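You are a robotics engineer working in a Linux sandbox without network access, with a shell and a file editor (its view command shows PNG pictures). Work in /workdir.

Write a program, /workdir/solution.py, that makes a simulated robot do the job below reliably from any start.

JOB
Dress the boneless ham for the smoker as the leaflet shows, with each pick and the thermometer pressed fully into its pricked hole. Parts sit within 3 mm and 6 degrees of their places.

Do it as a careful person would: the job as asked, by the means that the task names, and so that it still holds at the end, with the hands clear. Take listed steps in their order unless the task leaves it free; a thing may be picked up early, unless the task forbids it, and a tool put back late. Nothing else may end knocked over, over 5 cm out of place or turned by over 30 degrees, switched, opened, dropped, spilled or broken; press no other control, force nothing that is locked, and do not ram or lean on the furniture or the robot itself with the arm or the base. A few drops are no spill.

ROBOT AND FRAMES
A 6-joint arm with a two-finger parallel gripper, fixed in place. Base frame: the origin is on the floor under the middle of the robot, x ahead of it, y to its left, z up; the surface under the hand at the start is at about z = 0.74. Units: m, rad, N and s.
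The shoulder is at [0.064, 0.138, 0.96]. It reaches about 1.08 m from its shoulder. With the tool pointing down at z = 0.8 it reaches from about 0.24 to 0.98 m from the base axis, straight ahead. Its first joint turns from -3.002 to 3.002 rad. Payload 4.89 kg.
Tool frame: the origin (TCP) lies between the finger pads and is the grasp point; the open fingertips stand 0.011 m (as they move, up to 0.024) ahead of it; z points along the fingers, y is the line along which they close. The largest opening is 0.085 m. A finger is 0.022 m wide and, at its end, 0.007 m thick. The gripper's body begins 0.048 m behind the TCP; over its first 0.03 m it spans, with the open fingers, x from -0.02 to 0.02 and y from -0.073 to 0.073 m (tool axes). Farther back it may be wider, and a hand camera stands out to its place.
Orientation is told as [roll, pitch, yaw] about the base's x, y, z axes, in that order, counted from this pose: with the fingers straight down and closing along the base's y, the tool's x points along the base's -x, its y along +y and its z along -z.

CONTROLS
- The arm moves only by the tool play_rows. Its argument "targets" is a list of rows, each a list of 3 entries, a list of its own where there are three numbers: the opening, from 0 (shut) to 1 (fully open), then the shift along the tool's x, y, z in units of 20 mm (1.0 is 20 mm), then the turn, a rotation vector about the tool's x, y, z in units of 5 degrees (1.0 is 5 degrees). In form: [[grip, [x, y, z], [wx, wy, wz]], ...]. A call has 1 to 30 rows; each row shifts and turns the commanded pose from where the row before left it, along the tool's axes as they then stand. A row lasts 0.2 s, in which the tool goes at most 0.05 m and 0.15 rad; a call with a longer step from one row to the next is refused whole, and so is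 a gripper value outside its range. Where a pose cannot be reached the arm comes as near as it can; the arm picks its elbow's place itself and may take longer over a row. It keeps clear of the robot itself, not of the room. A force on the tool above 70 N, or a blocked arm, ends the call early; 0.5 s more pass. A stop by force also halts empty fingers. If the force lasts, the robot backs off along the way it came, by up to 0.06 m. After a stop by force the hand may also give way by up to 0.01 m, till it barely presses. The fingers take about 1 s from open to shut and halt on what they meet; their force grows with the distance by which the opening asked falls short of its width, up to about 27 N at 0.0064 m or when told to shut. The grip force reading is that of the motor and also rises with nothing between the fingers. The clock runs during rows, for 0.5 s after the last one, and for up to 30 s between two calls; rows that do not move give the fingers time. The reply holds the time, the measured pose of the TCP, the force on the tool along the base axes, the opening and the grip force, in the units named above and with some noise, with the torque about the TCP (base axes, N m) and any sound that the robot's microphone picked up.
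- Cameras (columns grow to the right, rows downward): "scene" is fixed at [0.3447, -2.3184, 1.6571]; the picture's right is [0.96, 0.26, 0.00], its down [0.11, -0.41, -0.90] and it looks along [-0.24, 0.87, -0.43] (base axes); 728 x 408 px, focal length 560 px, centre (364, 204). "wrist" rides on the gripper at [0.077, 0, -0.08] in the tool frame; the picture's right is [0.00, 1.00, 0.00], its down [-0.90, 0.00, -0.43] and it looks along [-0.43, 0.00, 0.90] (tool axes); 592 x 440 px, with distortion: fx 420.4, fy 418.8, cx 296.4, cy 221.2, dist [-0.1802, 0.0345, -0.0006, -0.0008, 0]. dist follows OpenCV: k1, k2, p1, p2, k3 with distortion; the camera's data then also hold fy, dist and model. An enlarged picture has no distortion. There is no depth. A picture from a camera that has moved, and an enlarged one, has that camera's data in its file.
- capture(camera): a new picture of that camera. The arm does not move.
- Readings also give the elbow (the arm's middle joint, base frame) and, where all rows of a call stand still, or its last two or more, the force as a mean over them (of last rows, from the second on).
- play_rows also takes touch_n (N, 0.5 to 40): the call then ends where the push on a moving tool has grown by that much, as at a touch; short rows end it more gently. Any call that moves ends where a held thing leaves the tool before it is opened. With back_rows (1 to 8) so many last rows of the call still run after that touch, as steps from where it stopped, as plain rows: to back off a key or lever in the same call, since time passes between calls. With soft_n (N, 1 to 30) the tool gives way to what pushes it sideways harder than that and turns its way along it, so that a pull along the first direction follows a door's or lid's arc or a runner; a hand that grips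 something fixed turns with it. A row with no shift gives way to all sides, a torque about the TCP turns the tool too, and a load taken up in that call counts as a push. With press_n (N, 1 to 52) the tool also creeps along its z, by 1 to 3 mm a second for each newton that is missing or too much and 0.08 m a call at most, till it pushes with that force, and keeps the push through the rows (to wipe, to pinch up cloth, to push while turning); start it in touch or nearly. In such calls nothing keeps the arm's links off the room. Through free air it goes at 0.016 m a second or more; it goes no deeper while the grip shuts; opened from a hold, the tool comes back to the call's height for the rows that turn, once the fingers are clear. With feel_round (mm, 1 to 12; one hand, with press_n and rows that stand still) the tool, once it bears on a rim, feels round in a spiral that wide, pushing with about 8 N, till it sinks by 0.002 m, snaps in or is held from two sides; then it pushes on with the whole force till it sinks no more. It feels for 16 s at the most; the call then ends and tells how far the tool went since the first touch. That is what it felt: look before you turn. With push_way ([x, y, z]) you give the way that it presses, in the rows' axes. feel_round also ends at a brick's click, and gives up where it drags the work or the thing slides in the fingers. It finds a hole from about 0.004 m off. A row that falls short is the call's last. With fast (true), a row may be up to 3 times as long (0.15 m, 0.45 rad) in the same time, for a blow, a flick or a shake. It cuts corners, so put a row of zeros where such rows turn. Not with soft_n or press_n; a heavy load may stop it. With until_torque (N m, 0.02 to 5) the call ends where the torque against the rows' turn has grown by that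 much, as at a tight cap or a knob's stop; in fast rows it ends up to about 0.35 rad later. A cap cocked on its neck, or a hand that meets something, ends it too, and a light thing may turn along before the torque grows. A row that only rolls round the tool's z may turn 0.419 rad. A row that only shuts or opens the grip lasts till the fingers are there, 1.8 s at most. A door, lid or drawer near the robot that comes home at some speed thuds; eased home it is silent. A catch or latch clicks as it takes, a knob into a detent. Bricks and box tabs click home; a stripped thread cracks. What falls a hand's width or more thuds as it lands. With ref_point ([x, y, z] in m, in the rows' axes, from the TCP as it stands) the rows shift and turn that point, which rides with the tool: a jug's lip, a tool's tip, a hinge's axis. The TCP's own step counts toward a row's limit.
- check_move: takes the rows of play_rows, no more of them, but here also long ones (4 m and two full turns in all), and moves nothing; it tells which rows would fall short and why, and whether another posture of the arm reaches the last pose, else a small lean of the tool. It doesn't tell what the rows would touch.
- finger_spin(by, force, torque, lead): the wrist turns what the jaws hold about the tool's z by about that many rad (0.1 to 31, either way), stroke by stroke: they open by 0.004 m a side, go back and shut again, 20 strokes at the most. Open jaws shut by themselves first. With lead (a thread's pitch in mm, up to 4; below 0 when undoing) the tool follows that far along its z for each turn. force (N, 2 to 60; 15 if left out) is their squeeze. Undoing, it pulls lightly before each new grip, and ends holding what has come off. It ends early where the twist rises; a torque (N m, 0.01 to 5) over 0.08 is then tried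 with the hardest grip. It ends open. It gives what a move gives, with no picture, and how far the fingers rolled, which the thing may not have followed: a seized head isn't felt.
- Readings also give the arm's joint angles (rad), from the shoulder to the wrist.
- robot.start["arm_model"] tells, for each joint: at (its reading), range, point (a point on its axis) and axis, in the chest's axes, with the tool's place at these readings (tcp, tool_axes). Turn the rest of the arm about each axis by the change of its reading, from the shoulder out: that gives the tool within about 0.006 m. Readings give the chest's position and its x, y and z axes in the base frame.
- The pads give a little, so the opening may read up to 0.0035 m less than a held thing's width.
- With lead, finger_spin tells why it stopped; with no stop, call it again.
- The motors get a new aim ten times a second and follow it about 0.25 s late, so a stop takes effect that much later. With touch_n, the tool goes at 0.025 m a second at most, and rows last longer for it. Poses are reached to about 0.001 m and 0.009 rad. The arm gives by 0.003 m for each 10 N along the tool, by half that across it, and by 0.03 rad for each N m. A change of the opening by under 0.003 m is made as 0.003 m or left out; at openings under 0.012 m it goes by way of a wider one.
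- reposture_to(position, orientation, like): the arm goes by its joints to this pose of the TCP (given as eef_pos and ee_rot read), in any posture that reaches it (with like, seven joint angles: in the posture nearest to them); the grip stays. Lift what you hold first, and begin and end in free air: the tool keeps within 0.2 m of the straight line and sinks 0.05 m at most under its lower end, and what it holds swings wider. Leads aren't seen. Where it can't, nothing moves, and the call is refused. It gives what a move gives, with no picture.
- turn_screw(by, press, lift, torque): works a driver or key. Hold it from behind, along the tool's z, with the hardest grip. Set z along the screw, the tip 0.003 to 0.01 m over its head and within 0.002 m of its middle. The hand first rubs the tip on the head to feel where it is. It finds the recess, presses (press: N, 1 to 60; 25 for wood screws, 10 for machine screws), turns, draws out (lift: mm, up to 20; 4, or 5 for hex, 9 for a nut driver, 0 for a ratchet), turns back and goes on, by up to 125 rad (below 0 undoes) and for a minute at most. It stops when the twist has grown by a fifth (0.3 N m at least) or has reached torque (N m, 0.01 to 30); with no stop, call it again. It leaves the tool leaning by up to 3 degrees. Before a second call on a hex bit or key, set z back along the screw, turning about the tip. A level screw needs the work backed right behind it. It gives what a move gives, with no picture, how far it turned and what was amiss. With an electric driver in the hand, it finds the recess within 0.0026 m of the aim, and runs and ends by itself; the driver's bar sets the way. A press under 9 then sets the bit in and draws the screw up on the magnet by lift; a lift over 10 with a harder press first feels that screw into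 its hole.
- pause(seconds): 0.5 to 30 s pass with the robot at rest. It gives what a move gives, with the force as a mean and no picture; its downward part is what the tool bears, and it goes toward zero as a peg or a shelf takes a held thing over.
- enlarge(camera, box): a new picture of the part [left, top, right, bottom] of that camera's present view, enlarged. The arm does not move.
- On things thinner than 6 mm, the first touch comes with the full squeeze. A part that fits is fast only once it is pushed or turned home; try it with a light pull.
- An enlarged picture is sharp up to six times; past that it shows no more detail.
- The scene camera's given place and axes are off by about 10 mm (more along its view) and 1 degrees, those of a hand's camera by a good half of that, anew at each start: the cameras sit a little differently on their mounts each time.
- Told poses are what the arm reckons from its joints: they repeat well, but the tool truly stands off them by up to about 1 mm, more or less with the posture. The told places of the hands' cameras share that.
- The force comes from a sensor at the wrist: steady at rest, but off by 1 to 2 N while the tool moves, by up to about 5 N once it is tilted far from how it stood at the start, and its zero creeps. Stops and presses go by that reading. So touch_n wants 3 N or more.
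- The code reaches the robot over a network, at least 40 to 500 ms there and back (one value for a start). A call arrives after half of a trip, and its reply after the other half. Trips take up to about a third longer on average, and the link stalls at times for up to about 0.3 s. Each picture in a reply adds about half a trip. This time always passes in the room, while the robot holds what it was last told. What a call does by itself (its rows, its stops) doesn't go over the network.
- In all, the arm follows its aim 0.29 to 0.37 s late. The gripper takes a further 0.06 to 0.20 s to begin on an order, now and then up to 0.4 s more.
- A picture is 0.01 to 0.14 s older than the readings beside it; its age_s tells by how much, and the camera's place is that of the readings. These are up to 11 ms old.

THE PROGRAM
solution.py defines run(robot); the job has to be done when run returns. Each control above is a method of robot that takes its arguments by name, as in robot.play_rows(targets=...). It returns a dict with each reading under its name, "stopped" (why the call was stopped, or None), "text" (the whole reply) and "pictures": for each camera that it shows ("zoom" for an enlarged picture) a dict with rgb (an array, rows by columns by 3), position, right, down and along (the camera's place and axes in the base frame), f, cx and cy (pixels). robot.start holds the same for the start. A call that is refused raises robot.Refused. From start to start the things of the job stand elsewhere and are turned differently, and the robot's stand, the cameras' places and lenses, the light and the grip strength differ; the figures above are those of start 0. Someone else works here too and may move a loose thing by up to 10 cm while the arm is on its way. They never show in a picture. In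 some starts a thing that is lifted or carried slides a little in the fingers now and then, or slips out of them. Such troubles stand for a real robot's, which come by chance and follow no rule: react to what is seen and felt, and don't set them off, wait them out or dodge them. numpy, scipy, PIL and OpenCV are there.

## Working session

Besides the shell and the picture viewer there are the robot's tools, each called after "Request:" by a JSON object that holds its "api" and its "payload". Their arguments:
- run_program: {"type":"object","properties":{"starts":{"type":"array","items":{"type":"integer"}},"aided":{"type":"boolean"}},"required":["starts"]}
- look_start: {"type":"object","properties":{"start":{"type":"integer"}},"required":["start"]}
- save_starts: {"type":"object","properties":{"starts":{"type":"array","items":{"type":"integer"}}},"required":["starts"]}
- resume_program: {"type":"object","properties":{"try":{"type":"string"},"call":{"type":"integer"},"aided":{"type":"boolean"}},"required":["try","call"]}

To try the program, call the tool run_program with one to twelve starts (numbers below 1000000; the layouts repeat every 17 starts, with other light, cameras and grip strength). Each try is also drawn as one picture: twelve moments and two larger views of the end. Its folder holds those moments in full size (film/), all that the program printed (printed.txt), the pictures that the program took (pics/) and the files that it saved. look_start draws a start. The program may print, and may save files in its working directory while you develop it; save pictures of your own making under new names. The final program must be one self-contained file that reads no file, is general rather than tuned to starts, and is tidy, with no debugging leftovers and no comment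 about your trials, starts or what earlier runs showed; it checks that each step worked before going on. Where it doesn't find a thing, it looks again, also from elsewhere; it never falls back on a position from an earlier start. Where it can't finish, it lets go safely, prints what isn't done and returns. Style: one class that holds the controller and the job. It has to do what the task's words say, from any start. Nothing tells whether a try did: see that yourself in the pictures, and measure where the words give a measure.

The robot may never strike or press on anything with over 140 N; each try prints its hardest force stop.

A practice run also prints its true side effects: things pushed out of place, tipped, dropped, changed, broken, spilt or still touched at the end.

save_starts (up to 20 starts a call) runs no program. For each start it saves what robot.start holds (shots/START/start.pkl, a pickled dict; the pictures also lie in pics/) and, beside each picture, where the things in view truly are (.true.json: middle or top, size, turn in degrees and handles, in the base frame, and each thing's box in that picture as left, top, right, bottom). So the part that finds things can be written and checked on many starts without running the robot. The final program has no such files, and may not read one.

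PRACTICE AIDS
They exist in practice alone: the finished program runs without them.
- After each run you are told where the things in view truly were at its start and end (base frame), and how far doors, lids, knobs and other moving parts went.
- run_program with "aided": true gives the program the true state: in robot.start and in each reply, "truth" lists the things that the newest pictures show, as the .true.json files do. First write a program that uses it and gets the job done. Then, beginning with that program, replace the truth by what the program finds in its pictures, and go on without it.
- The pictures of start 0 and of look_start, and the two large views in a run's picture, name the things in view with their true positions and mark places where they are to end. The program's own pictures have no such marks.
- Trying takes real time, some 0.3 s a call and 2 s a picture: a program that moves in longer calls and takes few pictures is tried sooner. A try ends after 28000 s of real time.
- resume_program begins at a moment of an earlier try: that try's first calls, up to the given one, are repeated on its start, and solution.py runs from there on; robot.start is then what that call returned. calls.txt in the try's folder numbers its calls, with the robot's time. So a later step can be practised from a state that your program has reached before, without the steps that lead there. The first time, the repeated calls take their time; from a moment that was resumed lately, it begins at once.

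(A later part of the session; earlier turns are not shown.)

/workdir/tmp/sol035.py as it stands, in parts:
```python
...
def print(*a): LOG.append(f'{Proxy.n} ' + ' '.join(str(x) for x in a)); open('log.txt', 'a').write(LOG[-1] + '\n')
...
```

Request:
{"api": "run_program", "payload": {"starts": [53,54,55,56,57,58,59,60,61,62]}}

```text
start 53: the program ran to its end; ended at 1411 s after 507 calls; force stops 0; side effects: none; picture: runs/046_start53/film.png
truly, at the start (base frame, m): pineapple ring middle [0.249, 0.574, 0.758], turned -45.0 degrees; pineapple ring middle [0.202, 0.665, 0.758], turned -9.0 degrees; pineapple ring middle [0.153, 0.467, 0.758], turned 11.0 degrees; pineapple ring middle [0.041, 0.591, 0.758], turned 9.0 degrees; cherry pick middle [0.544, 0.092, 0.764], turned -142.0 degrees; cherry pick middle [0.437, 0.123, 0.764], turned -155.0 degrees; cherry pick middle [0.383, 0.144, 0.764], turned 103.0 degrees; cherry pick middle [0.614, 0.333, 0.764], turned -59.0 degrees; kumquat pick middle [0.596, 0.044, 0.751], turned 54.0 degrees; kumquat pick middle [0.652, 0.116, 0.751], turned -128.0 degrees; kumquat pick middle [0.516, 0.049, 0.762], turned 39.0 degrees; kumquat pick middle [0.662, 0.238, 0.762], turned -123.0 degrees; meat thermometer middle [0.554, 0.251, 0.799], turned -32.0 degrees; boneless ham middle [0.359, 0.394, 0.797], turned -45.0 degrees; carving board middle [0.351, 0.387, 0.773], turned -45.0 degrees
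truly, at the end (base frame, m): pineapple ring middle [0.417, 0.394, 0.848], turned -68.0 degrees; pineapple ring middle [0.359, 0.335, 0.848], turned -46.0 degrees; pineapple ring middle [0.358, 0.453, 0.848], turned -42.0 degrees; pineapple ring middle [0.3, 0.394, 0.848], turned -50.0 degrees; cherry pick middle [0.359, 0.453, 0.842], turned -112.0 degrees; cherry pick middle [0.359, 0.335, 0.842], turned 115.0 degrees; cherry pick middle [0.417, 0.394, 0.842], turned -111.0 degrees; cherry pick middle [0.3, 0.394, 0.842], turned 28.0 degrees; kumquat pick middle [0.417, 0.335, 0.846], turned 164.0 degrees; kumquat pick middle [0.305, 0.34, 0.846], turned 98.0 degrees; kumquat pick middle [0.3, 0.453, 0.846], turned 176.0 degrees; kumquat pick middle [0.412, 0.448, 0.846], turned -148.0 degrees; meat thermometer middle [0.359, 0.394, 0.845], turned -64.0 degrees; boneless ham middle [0.359, 0.394, 0.797], turned -45.0 degrees; carving board middle [0.351, 0.387, 0.773], turned -45.0 degrees; ham garnish leaflet middle [0.531, 0.627, 0.873], turned -41.0 degrees
truly, parts that move: brown carton left bottom flap turns from 90 (shut) to 0 (open) degrees: 0 at the start, 0 to 0 on the way, 0 at the end; brown carton front bottom flap turns from 90 (shut) to 0 (open) degrees: 0 at the start, 0 to 0 on the way, 0 at the end; brown carton back bottom flap turns from 90 (shut) to 0 (open) degrees: 0 at the start, 0 to 0 on the way, 0 at the end
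Trying again: stopped in row 8: the held thing left the tool; the commanded pose is now the measured one.
Trying again: no loose cherry is to be seen.
The ham is dressed.

start 54: the program ran to its end; ended at 1219 s after 483 calls; force stops 0; side effects: none; picture: runs/046_start54/film.png
truly, at the start (base frame, m): pineapple ring middle [0.368, 0.798, 0.758], turned -139.0 degrees; pineapple ring middle [0.313, 0.699, 0.758], turned -95.0 degrees; pineapple ring middle [0.396, 0.405, 0.756], turned -23.0 degrees; cherry pick middle [0.677, 0.318, 0.764], turned 132.0 degrees; cherry pick middle [0.523, 0.235, 0.752], turned -5.0 degrees; cherry pick middle [0.717, 0.173, 0.764], turned -33.0 degrees; cherry pick middle [0.804, 0.343, 0.764], turned -58.0 degrees; kumquat pick middle [0.481, 0.243, 0.752], turned -80.0 degrees; kumquat pick middle [0.705, 0.229, 0.764], turned 109.0 degrees; kumquat pick middle [0.838, 0.232, 0.751], turned -130.0 degrees; kumquat pick middle [0.792, 0.437, 0.764], turned -16.0 degrees; meat thermometer middle [0.661, 0.207, 0.763], turned 28.0 degrees; boneless ham middle [0.535, 0.5, 0.797], turned -45.0 degrees; carving board middle [0.528, 0.493, 0.773], turned -45.0 degrees
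truly, at the end (base frame, m): pineapple ring middle [0.477, 0.5, 0.848], turned 3.0 degrees; pineapple ring middle [0.593, 0.501, 0.848], turned -169.0 degrees; pineapple ring middle [0.536, 0.558, 0.848], turned -148.0 degrees; pineapple ring middle [0.536, 0.442, 0.848], turned -21.0 degrees; cherry pick middle [0.477, 0.5, 0.842], turned 147.0 degrees; cherry pick middle [0.535, 0.559, 0.842], turned 163.0 degrees; cherry pick middle [0.594, 0.5, 0.842], turned 158.0 degrees; cherry pick middle [0.535, 0.441, 0.842], turned 161.0 degrees; kumquat pick middle [0.477, 0.559, 0.846], turned -56.0 degrees; kumquat pick middle [0.589, 0.554, 0.846], turned -176.0 degrees; kumquat pick middle [0.482, 0.446, 0.846], turned 125.0 degrees; kumquat pick middle [0.594, 0.441, 0.846], turned 158.0 degrees; meat thermometer middle [0.535, 0.5, 0.845], turned 14.0 degrees; boneless ham middle [0.535, 0.5, 0.797], turned -45.0 degrees; carving board middle [0.528, 0.493, 0.773], turned -45.0 degrees; ham garnish leaflet middle [0.692, 0.757, 0.873], turned -45.0 degrees
truly, parts that move: brown carton left bottom flap turns from 90 (shut) to 0 (open) degrees: 0 at the start, 0 to 0 on the way, 0 at the end; brown carton front bottom flap turns from 90 (shut) to 0 (open) degrees: 0 at the start, 0 to 0 on the way, 0 at the end; brown carton back bottom flap turns from 90 (shut) to 0 (open) degrees: 0 at the start, 0 to 0 on the way, 0 at the end
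Trying again: the jaws missed the ring.
The ham is dressed.

start 55: the program ran to its end; ended at 1204 s after 456 calls; force stops 0; side effects: none; picture: runs/046_start55/film.png
truly, at the start (base frame, m): pineapple ring middle [0.32, 0.641, 0.758], turned -106.0 degrees; pineapple ring middle [0.213, 0.706, 0.758], turned -157.0 degrees; pineapple ring middle [0.179, 0.521, 0.758], turned 160.0 degrees; pineapple ring middle [0.113, 0.659, 0.758], turned -60.0 degrees; cherry pick middle [0.501, 0.109, 0.764], turned -160.0 degrees; cherry pick middle [0.432, 0.193, 0.764], turned 5.0 degrees; cherry pick middle [0.546, 0.305, 0.792], turned -45.0 degrees; cherry pick middle [0.66, 0.268, 0.764], turned -25.0 degrees; kumquat pick middle [0.598, 0.229, 0.762], turned -42.0 degrees; kumquat pick middle [0.592, 0.127, 0.764], turned -27.0 degrees; kumquat pick middle [0.409, 0.157, 0.752], turned -123.0 degrees; kumquat pick middle [0.702, 0.372, 0.752], turned 33.0 degrees; meat thermometer middle [0.659, 0.132, 0.758], turned -168.0 degrees; boneless ham middle [0.394, 0.429, 0.797], turned -45.0 degrees; carving board middle [0.387, 0.422, 0.773], turned -45.0 degrees; ham garnish leaflet middle [0.591, 0.636, 0.873], turned -41.0 degrees
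truly, at the end (base frame, m): pineapple ring middle [0.336, 0.429, 0.848], turned -151.0 degrees; pineapple ring middle [0.395, 0.489, 0.848], turned -150.0 degrees; pineapple ring middle [0.395, 0.371, 0.848], turned 129.0 degrees; pineapple ring middle [0.454, 0.43, 0.848], turned -99.0 degrees; cherry pick middle [0.453, 0.429, 0.842], turned 119.0 degrees; cherry pick middle [0.394, 0.371, 0.842], turned 84.0 degrees; cherry pick middle [0.394, 0.488, 0.842], turned -28.0 degrees; cherry pick middle [0.335, 0.429, 0.842], turned 174.0 degrees; kumquat pick middle [0.34, 0.376, 0.846], turned -170.0 degrees; kumquat pick middle [0.453, 0.371, 0.846], turned -173.0 degrees; kumquat pick middle [0.335, 0.488, 0.846], turned -122.0 degrees; kumquat pick middle [0.448, 0.483, 0.846], turned 12.0 degrees; meat thermometer middle [0.394, 0.429, 0.845], turned -147.0 degrees; boneless ham middle [0.394, 0.429, 0.797], turned -45.0 degrees; carving board middle [0.387, 0.422, 0.773], turned -45.0 degrees; ham garnish leaflet middle [0.591, 0.636, 0.873], turned -41.0 degrees
Trying again: the jaws missed the ring.
Trying again: the thermometer is no longer there.
The ham is dressed.

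start 56: the program ran to its end; ended at 1282 s after 492 calls; force stops 0; side effects: none; picture: runs/046_start56/film.png
truly, at the start (base frame, m): pineapple ring middle [0.154, 0.804, 0.757], turned 175.0 degrees; pineapple ring middle [0.173, 0.554, 0.758], turned -147.0 degrees; pineapple ring middle [0.125, 0.646, 0.758], turned -121.0 degrees; cherry pick middle [0.461, 0.291, 0.792], turned -45.0 degrees; cherry pick middle [0.455, 0.169, 0.752], turned 99.0 degrees; cherry pick middle [0.568, 0.206, 0.764], turned -64.0 degrees; cherry pick middle [0.669, 0.326, 0.764], turned -61.0 degrees; kumquat pick middle [0.534, 0.149, 0.762], turned 14.0 degrees; kumquat pick middle [0.351, 0.254, 0.752], turned 66.0 degrees; kumquat pick middle [0.67, 0.191, 0.75], turned -119.0 degrees; kumquat pick middle [0.62, 0.435, 0.762], turned 29.0 degrees; meat thermometer middle [0.474, 0.246, 0.758], turned 51.0 degrees
truly, at the end (base frame, m): pineapple ring middle [0.395, 0.441, 0.848], turned -68.0 degrees; pineapple ring middle [0.335, 0.5, 0.848], turned 139.0 degrees; pineapple ring middle [0.453, 0.5, 0.848], turned -169.0 degrees; pineapple ring middle [0.393, 0.559, 0.848], turned -128.0 degrees; cherry pick middle [0.394, 0.559, 0.842], turned -18.0 degrees; cherry pick middle [0.335, 0.5, 0.842], turned 115.0 degrees; cherry pick middle [0.453, 0.5, 0.842], turned 167.0 degrees; cherry pick middle [0.394, 0.441, 0.842], turned 127.0 degrees; kumquat pick middle [0.448, 0.554, 0.846], turned 170.0 degrees; kumquat pick middle [0.335, 0.559, 0.846], turned 70.0 degrees; kumquat pick middle [0.453, 0.441, 0.846], turned 159.0 degrees; kumquat pick middle [0.34, 0.446, 0.846], turned 158.0 degrees; meat thermometer middle [0.394,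 0.5, 0.845], turned -109.0 degrees; boneless ham middle [0.394, 0.5, 0.797], turned -45.0 degrees; carving board middle [0.387, 0.493, 0.773], turned -45.0 degrees; ham garnish leaflet middle [0.624, 0.652, 0.873], turned -45.0 degrees
truly, parts that move: brown carton left bottom flap turns from 90 (shut) to 0 (open) degrees: 0 at the start, 0 to 0 on the way, 0 at the end; brown carton front bottom flap turns from 90 (shut) to 0 (open) degrees: 0 at the start, 0 to 0 on the way, 0 at the end; brown carton back bottom flap turns from 90 (shut) to 0 (open) degrees: 0 at the start, 0 to 0 on the way, 0 at the end
Trying again: stopped in row 7: the held thing left the tool; the commanded pose is now the measured one.
Trying again: the thermometer can't be made out in the hand.
The ham is dressed.

start 57: the program ran to its end; ended at 1325 s after 477 calls; force stops 0; side effects: none; picture: runs/046_start57/film.png
truly, at the start (base frame, m): pineapple ring middle [0.326, 0.572, 0.758], turned -37.0 degrees; pineapple ring middle [0.243, 0.473, 0.758], turned -51.0 degrees; pineapple ring middle [0.086, 0.523, 0.758], turned 83.0 degrees; pineapple ring middle [0.273, 0.687, 0.756], turned 171.0 degrees; cherry pick middle [0.543, 0.029, 0.764], turned 95.0 degrees; cherry pick middle [0.369, 0.111, 0.752], turned 44.0 degrees; cherry pick middle [0.484, 0.055, 0.764], turned -152.0 degrees; cherry pick middle [0.662, 0.264, 0.764], turned -95.0 degrees; kumquat pick middle [0.563, 0.086, 0.764], turned -58.0 degrees; kumquat pick middle [0.394, 0.136, 0.764], turned 70.0 degrees; kumquat pick middle [0.701, 0.062, 0.75], turned -146.0 degrees; kumquat pick middle [0.71, 0.122, 0.752], turned -19.0 degrees; meat thermometer middle [0.548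, 0.146, 0.805], turned 103.0 degrees; boneless ham middle [0.394, 0.358, 0.797], turned -45.0 degrees; carving board middle [0.387, 0.351, 0.773], turned -45.0 degrees
truly, at the end (base frame, m): pineapple ring middle [0.454, 0.359, 0.848], turned -61.0 degrees; pineapple ring middle [0.394, 0.417, 0.848], turned -66.0 degrees; pineapple ring middle [0.336, 0.358, 0.848], turned 24.0 degrees; pineapple ring middle [0.394, 0.299, 0.848], turned 135.0 degrees; cherry pick middle [0.453, 0.359, 0.842], turned -142.0 degrees; cherry pick middle [0.394, 0.417, 0.842], turned -112.0 degrees; cherry pick middle [0.394, 0.3, 0.842], turned 67.0 degrees; cherry pick middle [0.335, 0.359, 0.842], turned -127.0 degrees; kumquat pick middle [0.453, 0.3, 0.846], turned -113.0 degrees; kumquat pick middle [0.448, 0.412, 0.846], turned -107.0 degrees; kumquat pick middle [0.335, 0.417, 0.846], turned -64.0 degrees; kumquat pick middle [0.34, 0.305, 0.846], turned -134.0 degrees; meat thermometer middle [0.394, 0.358, 0.845], turned 126.0 degrees; boneless ham middle [0.394, 0.359, 0.797], turned -45.0 degrees; carving board middle [0.387, 0.351, 0.773], turned -45.0 degrees; ham garnish leaflet middle [0.636, 0.522, 0.873], turned -43.0 degrees
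The ham is dressed.

start 58: the program ran to its end; ended at 1197 s after 422 calls; force stops 0; side effects: none; picture: runs/046_start58/film.png
truly, at the start (base frame, m): pineapple ring middle [0.452, 0.634, 0.758], turned 26.0 degrees; pineapple ring middle [0.25, 0.485, 0.757], turned -60.0 degrees; pineapple ring middle [0.344, 0.528, 0.758], turned -45.0 degrees; pineapple ring middle [0.333, 0.672, 0.758], turned 78.0 degrees; cherry pick middle [0.704, 0.163, 0.764], turned -177.0 degrees; cherry pick middle [0.721, 0.079, 0.764], turned 155.0 degrees; cherry pick middle [0.597, 0.172, 0.764], turned 47.0 degrees; cherry pick middle [0.789, 0.237, 0.764], turned -87.0 degrees; kumquat pick middle [0.522, 0.212, 0.76], turned -19.0 degrees; kumquat pick middle [0.643, 0.225, 0.762], turned -40.0 degrees; kumquat pick middle [0.627, 0.07, 0.752], turned -156.0 degrees; kumquat pick middle [0.781, 0.366, 0.764], turned -146.0 degrees; meat thermometer middle [0.815, 0.168, 0.758], turned 84.0 degrees; boneless ham middle [0.535, 0.429, 0.797], turned -45.0 degrees; carving board middle [0.528, 0.422, 0.773], turned -45.0 degrees
truly, at the end (base frame, m): pineapple ring middle [0.535, 0.488, 0.848], turned -4.0 degrees; pineapple ring middle [0.475, 0.429, 0.848], turned -54.0 degrees; pineapple ring middle [0.536, 0.371, 0.848], turned -67.0 degrees; pineapple ring middle [0.594, 0.429, 0.848], turned 47.0 degrees; cherry pick middle [0.477, 0.429, 0.842], turned -123.0 degrees; cherry pick middle [0.594, 0.429, 0.842], turned 139.0 degrees; cherry pick middle [0.535, 0.488, 0.842], turned 121.0 degrees; cherry pick middle [0.535, 0.371, 0.842], turned 112.0 degrees; kumquat pick middle [0.477, 0.488, 0.846], turned 132.0 degrees;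 kumquat pick middle [0.482, 0.376, 0.846], turned 159.0 degrees; kumquat pick middle [0.589, 0.483, 0.846], turned -19.0 degrees; kumquat pick middle [0.594, 0.371, 0.846], turned 180.0 degrees; meat thermometer middle [0.535, 0.429, 0.845], turned 138.0 degrees; boneless ham middle [0.535, 0.429, 0.797], turned -45.0 degrees; carving board middle [0.528, 0.422, 0.773], turned -45.0 degrees; ham garnish leaflet middle [0.694, 0.681, 0.873], turned -41.0 degrees
The ham is dressed.

start 59: the program ran to its end; ended at 1584 s after 532 calls; force stops 0; side effects: none; picture: runs/046_start59/film.png
truly, at the start (base frame, m): pineapple ring middle [0.284, 0.61, 0.758], turned -45.0 degrees; pineapple ring middle [0.218, 0.707, 0.758], turned -33.0 degrees; pineapple ring middle [0.159, 0.482, 0.758], turned -64.0 degrees; pineapple ring middle [0.077, 0.627, 0.758], turned -81.0 degrees; cherry pick middle [0.39, 0.166, 0.752], turned 68.0 degrees; cherry pick middle [0.39, 0.244, 0.764], turned 135.0 degrees; cherry pick middle [0.454, 0.258, 0.764], turned 139.0 degrees; cherry pick middle [0.709, 0.24, 0.764], turned 162.0 degrees; kumquat pick middle [0.549, 0.132, 0.764], turned 41.0 degrees; kumquat pick middle [0.532, 0.24, 0.764], turned 119.0 degrees; kumquat pick middle [0.476, 0.065, 0.752], turned -111.0 degrees; kumquat pick middle [0.636, 0.351, 0.762], turned -144.0 degrees; meat thermometer middle [0.66, 0.122, 0.757], turned 9.0 degrees; boneless ham middle [0.394, 0.429, 0.797], turned -45.0 degrees; ham garnish leaflet middle [0.57, 0.648, 0.873], turned -43.0 degrees; carving board middle [0.387, 0.422, 0.773], turned -45.0 degrees
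truly, at the end (base frame, m): pineapple ring middle [0.394, 0.37, 0.848], turned -72.0 degrees; pineapple ring middle [0.453, 0.43, 0.848], turned -66.0 degrees; pineapple ring middle [0.335, 0.43, 0.848], turned -115.0 degrees; pineapple ring middle [0.394, 0.487, 0.848], turned -141.0 degrees; cherry pick middle [0.394, 0.371, 0.842], turned 63.0 degrees; cherry pick middle [0.453, 0.429, 0.842], turned 29.0 degrees; cherry pick middle [0.335, 0.429, 0.842], turned 122.0 degrees; cherry pick middle [0.394, 0.488, 0.842], turned 107.0 degrees; kumquat pick middle [0.453, 0.371, 0.846], turned 178.0 degrees; kumquat pick middle [0.34, 0.375, 0.846], turned 156.0 degrees; kumquat pick middle [0.448, 0.483, 0.846], turned -5.0 degrees; kumquat pick middle [0.335, 0.488, 0.846], turned 170.0 degrees; meat thermometer middle [0.394, 0.429, 0.845], turned 146.0 degrees; boneless ham middle [0.394, 0.429, 0.797], turned -45.0 degrees; carving board middle [0.387, 0.422, 0.773], turned -45.0 degrees; ham garnish leaflet middle [0.57, 0.648, 0.873], turned -43.0 degrees
Trying again: stopped in row 8: the held thing left the tool; the commanded pose is now the measured one.
Trying again: the thermometer is no longer there.
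The ham is dressed.

start 60: the program ran to its end; ended at 1268 s after 449 calls; force stops 0; side effects: none; picture: runs/046_start60/film.png
truly, at the start (base frame, m): pineapple ring middle [0.39, 0.503, 0.758], turned -45.0 degrees; pineapple ring middle [0.176, 0.418, 0.758], turned 162.0 degrees; pineapple ring middle [0.41, 0.188, 0.758], turned 142.0 degrees; pineapple ring middle [0.327, 0.603, 0.758], turned 2.0 degrees; cherry pick middle [0.501, 0.129, 0.764], turned 12.0 degrees; cherry pick middle [0.572, 0.033, 0.764], turned 159.0 degrees; cherry pick middle [0.656, -0.01, 0.764], turned -160.0 degrees; cherry pick middle [0.795, 0.228, 0.753], turned 135.0 degrees; kumquat pick middle [0.698, 0.021, 0.762], turned -52.0 degrees; kumquat pick middle [0.461, 0.11, 0.753], turned -116.0 degrees; kumquat pick middle [0.585, 0.091, 0.762], turned -50.0 degrees; kumquat pick middle [0.747, 0.25, 0.764], turned -146.0 degrees; meat thermometer middle [0.799, -0.017, 0.751], turned -52.0 degrees
truly, at the end (base frame, m): pineapple ring middle [0.5, 0.264, 0.848], turned -75.0 degrees; pineapple ring middle [0.442, 0.323, 0.848], turned 125.0 degrees; pineapple ring middle [0.558, 0.324, 0.848], turned 157.0 degrees; pineapple ring middle [0.501, 0.383, 0.848], turned -50.0 degrees; cherry pick middle [0.5, 0.382, 0.842], turned 110.0 degrees; cherry pick middle [0.559, 0.323, 0.842], turned 156.0 degrees; cherry pick middle [0.441, 0.323, 0.842], turned 69.0 degrees; cherry pick middle [0.5, 0.264, 0.842], turned 167.0 degrees; kumquat pick middle [0.554, 0.377, 0.846], turned -168.0 degrees; kumquat pick middle [0.441, 0.382, 0.846], turned -112.0 degrees; kumquat pick middle [0.446, 0.269, 0.846], turned 147.0 degrees; kumquat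 pick middle [0.559, 0.265, 0.846], turned -112.0 degrees; meat thermometer middle [0.5, 0.323, 0.845], turned 72.0 degrees; boneless ham middle [0.5, 0.323, 0.797], turned -45.0 degrees; carving board middle [0.493, 0.316, 0.773], turned -45.0 degrees; ham garnish leaflet middle [0.693, 0.539, 0.873], turned -48.0 degrees
The ham is dressed.

start 61: the program ran to its end; ended at 1089 s after 431 calls; force stops 0; side effects: none; picture: runs/046_start61/film.png
truly, at the start (base frame, m): pineapple ring middle [0.39, 0.716, 0.758], turned -45.0 degrees; pineapple ring middle [0.327, 0.846, 0.758], turned 79.0 degrees; pineapple ring middle [0.218, 0.744, 0.758], turned 88.0 degrees; pineapple ring middle [0.313, 0.484, 0.756], turned -150.0 degrees; cherry pick middle [0.63, 0.24, 0.764], turned -99.0 degrees; cherry pick middle [0.666, 0.202, 0.764], turned -154.0 degrees; cherry pick middle [0.57, 0.208, 0.752], turned 31.0 degrees; kumquat pick middle [0.665, 0.262, 0.764], turned 103.0 degrees; kumquat pick middle [0.444, 0.334, 0.752], turned -178.0 degrees; kumquat pick middle [0.776, 0.197, 0.752], turned -2.0 degrees; kumquat pick middle [0.791, 0.352, 0.764], turned 167.0 degrees; meat thermometer middle [0.535, 0.271, 0.758], turned 34.0 degrees
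truly, at the end (base frame, m): pineapple ring middle [0.501, 0.476, 0.848], turned -72.0 degrees; pineapple ring middle [0.501, 0.594, 0.848], turned 57.0 degrees; pineapple ring middle [0.559, 0.535, 0.848], turned 58.0 degrees; pineapple ring middle [0.442, 0.535, 0.848], turned -178.0 degrees; cherry pick middle [0.5, 0.477, 0.842], turned 108.0 degrees; cherry pick middle [0.559, 0.535, 0.842], turned 124.0 degrees; cherry pick middle [0.5, 0.594, 0.842], turned 119.0 degrees; cherry pick middle [0.441, 0.535, 0.842], turned 29.0 degrees; kumquat pick middle [0.554, 0.589, 0.846], turned -160.0 degrees; kumquat pick middle [0.446, 0.482, 0.846], turned 2.0 degrees; kumquat pick middle [0.559, 0.477, 0.846], turned -92.0 degrees; kumquat pick middle [0.441, 0.594, 0.846], turned -158.0 degrees; meat thermometer middle [0.5, 0.536, 0.845], turned 86.0 degrees; boneless ham middle [0.5, 0.535, 0.797], turned -45.0 degrees; carving board middle [0.493, 0.528, 0.773], turned -45.0 degrees; ham garnish leaflet middle [0.709, 0.736, 0.873], turned -47.0 degrees
The ham is dressed.

start 62: the program ran to its end; ended at 1066 s after 420 calls; force stops 0; side effects: none; picture: runs/046_start62/film.png
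truly, at the start (base frame, m): pineapple ring middle [0.258, 0.431, 0.758], turned -104.0 degrees; pineapple ring middle [0.12, 0.517, 0.758], turned -79.0 degrees; cherry pick middle [0.492, 0.132, 0.764], turned -175.0 degrees; cherry pick middle [0.685, -0.003, 0.752], turned 78.0 degrees; cherry pick middle [0.417, 0.12, 0.752], turned 126.0 degrees; cherry pick middle [0.717, 0.299, 0.764], turned 42.0 degrees; kumquat pick middle [0.501, 0.085, 0.752], turned -26.0 degrees; kumquat pick middle [0.741, 0.093, 0.762], turned -80.0 degrees; kumquat pick middle [0.723, 0.034, 0.752], turned -150.0 degrees; kumquat pick middle [0.719, 0.363, 0.752], turned 35.0 degrees; meat thermometer middle [0.579, 0.009, 0.757], turned -83.0 degrees
truly, at the end (base frame, m): pineapple ring middle [0.524, 0.358, 0.848], turned 112.0 degrees; pineapple ring middle [0.465, 0.418, 0.848], turned -48.0 degrees; pineapple ring middle [0.465, 0.299, 0.848], turned -134.0 degrees; pineapple ring middle [0.406, 0.358, 0.848], turned -146.0 degrees; cherry pick middle [0.406, 0.359, 0.842], turned 154.0 degrees; cherry pick middle [0.465, 0.3, 0.842], turned 24.0 degrees; cherry pick middle [0.523, 0.359, 0.842], turned -177.0 degrees; cherry pick middle [0.465, 0.417, 0.842], turned 148.0 degrees; kumquat pick middle [0.406, 0.417, 0.846], turned 133.0 degrees; kumquat pick middle [0.411, 0.305, 0.846], turned 108.0 degrees; kumquat pick middle [0.518, 0.412, 0.846], turned -65.0 degrees; kumquat pick middle [0.523, 0.3, 0.846], turned 55.0 degrees; meat thermometer middle [0.465, 0.359, 0.845], turned -42.0 degrees; boneless ham middle [0.465, 0.359, 0.797], turned -45.0 degrees; carving board middle [0.458, 0.351, 0.773], turned -45.0 degrees; ham garnish leaflet middle [0.65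, 0.59, 0.873], turned -39.0 degrees
The ham is dressed.
```

View /workdir/runs/046_start56/film.png

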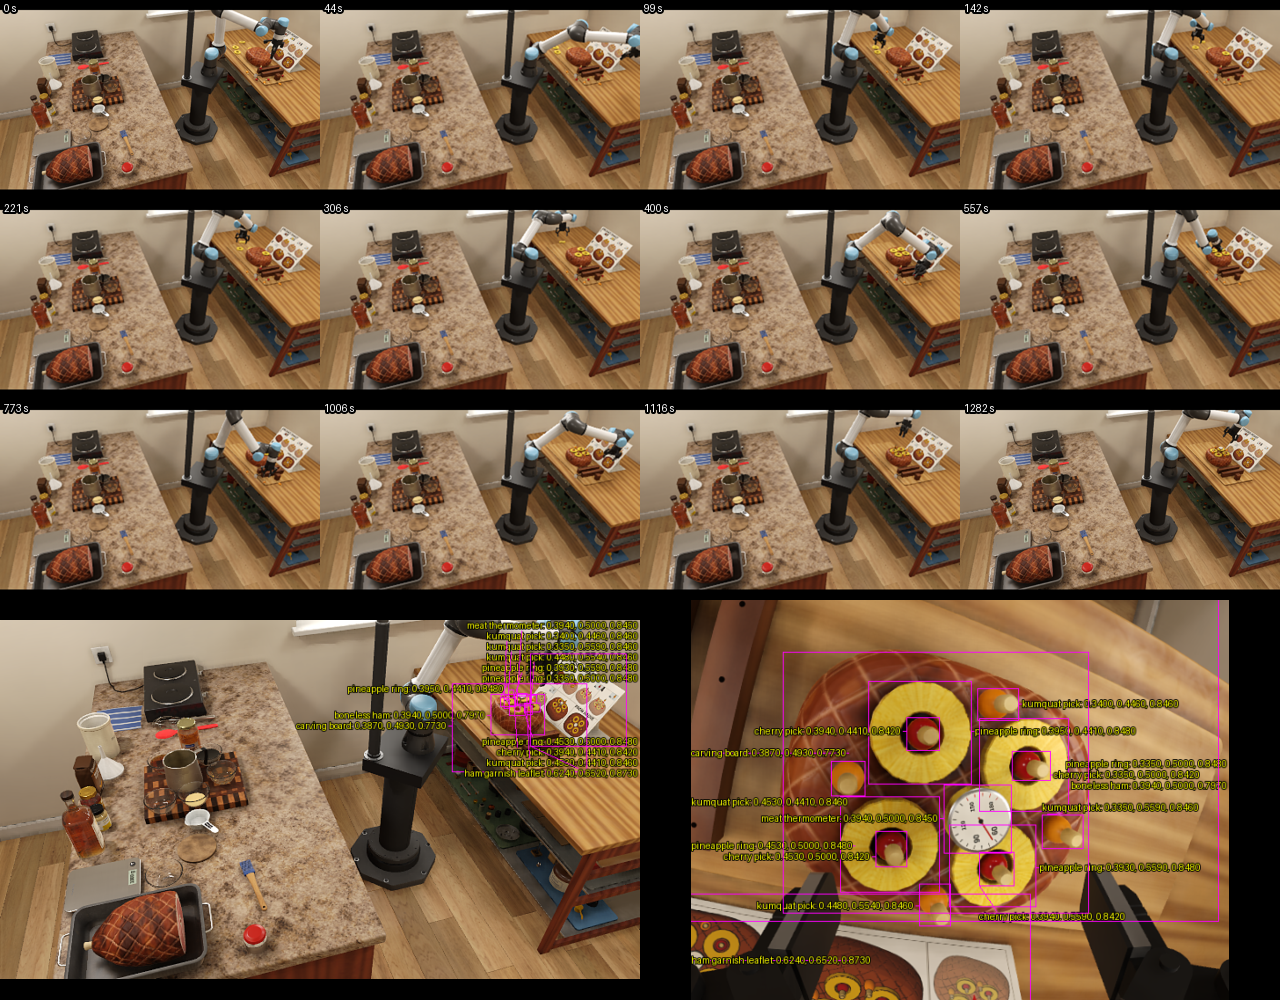

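```bash
cd /workdir; cat mm.py near.py; for s in 53 54 55 56 59; do echo "== $s"; cat runs/046_start$s/printed.txt; grep -n "pause" runs/046_start$s/calls.txt; done
```

```text
import sys,glob,numpy as np
from PIL import Image,ImageDraw
run=sys.argv[1]; ns=[int(x) for x in sys.argv[2].split(',')]; cols=int(sys.argv[3]) if len(sys.argv)>3 else 4
W=1300//cols; Hh=W*440//592
fs={int(f.split('/')[-1].split('_')[0]):f for f in glob.glob(f'runs/{run}/pics/*_wrist.png')}
out=Image.new('RGB',(W*cols,Hh*((len(ns)+cols-1)//cols)))
for i,n in enumerate(ns):
    k=min(fs,key=lambda k:abs(k-n)); im=Image.open(fs[k]).convert('RGB').resize((W,Hh),Image.LANCZOS); ImageDraw.Draw(im).text((3,3),str(k),fill=(0,255,255)); out.paste(im,(i%cols*W,i//cols*Hh))
out.save('tmp/a.png')
# near.py RUN x y z from to : crops round a point in the pictures that show it
from h import *
r=URun(sys.argv[1]); c=np.array([float(x) for x in sys.argv[2:5]]); a,b=int(sys.argv[5]),int(sys.argv[6]); out=[]
for n in r.between(a,b):
    v=r.raw(n); u,d=r.h.project(v,c)
    if 30<u[0]<560 and 30<u[1]<400 and len(out)<12:
        half=int(0.085*420/d); im=np.pad(v.keep,((300,300),(300,300),(0,0)))[int(u[1])+300-half:int(u[1])+300+half,int(u[0])+300-half:int(u[0])+300+half]
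        im=cv2.resize(im,(216,216),interpolation=cv2.INTER_CUBIC); cv2.putText(im,str(n),(2,14),0,.5,(0,255,255)); out.append(im)
out+=[0*out[0]]*(-len(out)%6)
Image.fromarray(np.vstack([np.hstack(out[i:i+6]) for i in range(0,len(out),6)])).save('tmp/a.png')
== 53
Trying again: stopped in row 8: the held thing left the tool; the commanded pose is now the measured one.
Trying again: no loose cherry is to be seen.
The ham is dressed.
182:182 493.3 s pause
249:249 677.4 s pause
== 54
Trying again: the jaws missed the ring.
The ham is dressed.
79:79 195.9 s pause
== 55
Trying again: the jaws missed the ring.
Trying again: the thermometer is no longer there.
The ham is dressed.
77:77 192.7 s pause
200:200 525.5 s pause
== 56
Trying again: stopped in row 7: the held thing left the tool; the commanded pose is now the measured one.
Trying again: the thermometer can't be made out in the hand.
The ham is dressed.
61:61 157.1 s pause
443:443 1169.3 s pause
== 59
Trying again: stopped in row 8: the held thing left the tool; the commanded pose is now the measured one.
Trying again: the thermometer is no longer there.
The ham is dressed.
127:127 331.4 s pause
270:270 812.5 s pause
```

```bash
cd /workdir && for s in 54 55; do echo == $s; sed -n 60,82p runs/046_start$s/calls.txt | tr '\n' ';'; echo; ls runs/046_start$s/pics | sed -n 25,45p | tr '\n' ' '; done; echo; echo == 56; sed -n 420,465p runs/046_start56/calls.txt | tr '\n' ';'; ls runs/046_start56/pics | tail -30 | tr '\n' ' '
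```

```text
== 54
60 155.7 s capture;61 157.9 s play_rows;62 159.6 s play_rows;63 160.9 s play_rows;64 163.6 s play_rows;65 163.7 s capture;66 167.6 s play_rows;67 168.9 s play_rows;68 169.0 s capture;69 173.0 s play_rows;70 173.1 s capture;71 178.8 s play_rows;72 178.8 s capture;73 185.4 s play_rows;74 185.4 s capture;75 189.1 s play_rows;76 190.6 s play_rows;77 192.1 s play_rows;78 194.8 s play_rows;79 195.9 s pause;80 198.2 s play_rows;81 201.2 s play_rows;82 202.2 s play_rows;
029_wrist.json 029_wrist.png 031_wrist.json 031_wrist.png 034_wrist.json 034_wrist.png 037_wrist.json 037_wrist.png 039_wrist.json 039_wrist.png 042_wrist.json 042_wrist.png 046_wrist.json 046_wrist.png 053_wrist.json 053_wrist.png 059_wrist.json 059_wrist.png 063_wrist.json 063_wrist.png 065_wrist.json == 55
60 153.8 s play_rows;61 155.3 s play_rows;62 158.2 s play_rows;63 158.4 s capture;64 161.6 s play_rows;65 163.1 s play_rows;66 163.3 s capture;67 166.5 s play_rows;68 166.9 s capture;69 171.6 s play_rows;70 171.9 s capture;71 180.8 s play_rows;72 181.1 s capture;73 185.0 s play_rows;74 186.7 s play_rows;75 188.5 s play_rows;76 191.4 s play_rows;77 192.7 s pause;78 195.1 s play_rows;79 198.2 s play_rows;80 199.6 s play_rows;81 199.8 s capture;82 204.3 s play_rows;
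027_wrist.json 027_wrist.png 030_wrist.json 030_wrist.png 032_wrist.json 032_wrist.png 035_wrist.json 035_wrist.png 037_wrist.json 037_wrist.png 040_wrist.json 040_wrist.png 043_wrist.json 043_wrist.png 050_wrist.json 050_wrist.png 056_wrist.json 056_wrist.png 060_wrist.json 060_wrist.png 062_wrist.json 
== 56
420 1115.7 s play_rows;421 1115.9 s capture;422 1119.0 s play_rows;423 1119.2 s capture;424 1123.4 s play_rows;425 1123.6 s capture;426 1128.6 s play_rows;427 1128.8 s capture;428 1133.3 s play_rows;429 1133.5 s capture;430 1140.5 s play_rows;431 1140.7 s capture;432 1144.7 s play_rows;433 1146.9 s play_rows;434 1149.7 s play_rows;435 1157.4 s play_rows;436 1157.6 s capture;437 1160.8 s play_rows;438 1161.0 s capture;439 1164.2 s play_rows;440 1164.5 s capture;441 1167.5 s play_rows;442 1167.8 s capture;443 1169.3 s pause;444 1171.6 s play_rows;445 1179.1 s play_rows;446 1180.5 s play_rows;447 1183.1 s play_rows;448 1184.5 s play_rows;449 1187.3 s play_rows;450 1190.3 s play_rows;451 1191.9 s play_rows;452 1192.1 s capture;453 1195.2 s play_rows;454 1195.4 s capture;455 1200.5 s play_rows;456 1200.7 s capture;457 1207.5 s play_rows;458 1207.7 s capture;459 1211.7 s play_rows;460 1213.8 s play_rows;461 1216.6 s play_rows;462 1223.9 s play_rows;463 1224.1 s capture;464 1226.2 s play_rows;465 1228.1 s play_rows;487_wrist.json 487_wrist.png 489_wrist.json 489_wrist.png 491_wrist.json 491_wrist.png 493_wrist.json 493_wrist.png 504_wrist.json 504_wrist.png 506_wrist.json 506_wrist.png 508_wrist.json 508_wrist.png 510_wrist.json 510_wrist.png 515_wrist.json 515_wrist.png 520_wrist.json 520_wrist.png 526_wrist.json 526_wrist.png 530_wrist.json 530_wrist.png 533_wrist.json 533_wrist.png 541_wrist.json 541_wrist.png 543_wrist.json 543_wrist.png 
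```

```bash
cd /workdir && cat > seq.py <<'E'
# seq.py RUN call_from call_to cols: pictures by call number
import sys,glob,os
run=sys.argv[1]; a,b=int(sys.argv[2]),int(sys.argv[3])
caps=[int(l.split()[0]) for l in open(f'runs/{run}/calls.txt') if 'capture' in l]
fs=sorted(int(f.split('/')[-1].split('_')[0]) for f in glob.glob(f'runs/{run}/pics/*_wrist.png'))[1:]
ns=[f for c,f in zip(caps,fs) if a<=c<=b]; print(len(caps),len(fs),[(c,f) for c,f in zip(caps,fs) if a<=c<=b])
os.system(f"python mm.py {run} {','.join(map(str,ns))} {sys.argv[4]}")
E
python seq.py 046_start54 68 92 4; cp tmp/a.png tmp/b54.png; python seq.py 046_start55 66 90 4; cp tmp/a.png tmp/b55.png; python seq.py 046_start56 429 470 4; cp tmp/a.png tmp/b56.png
```

```text
139 139 [(68, 86), (70, 88), (72, 91), (74, 93), (83, 104), (85, 106), (87, 108), (89, 111), (91, 113)]
139 139 [(66, 84), (68, 86), (70, 88), (72, 91), (81, 102), (83, 105), (85, 107), (87, 109), (89, 111)]
144 144 [(429, 480), (431, 482), (436, 487), (438, 489), (440, 491), (442, 493), (452, 504), (454, 506), (456, 508), (458, 510), (463, 515), (468, 520)]
```

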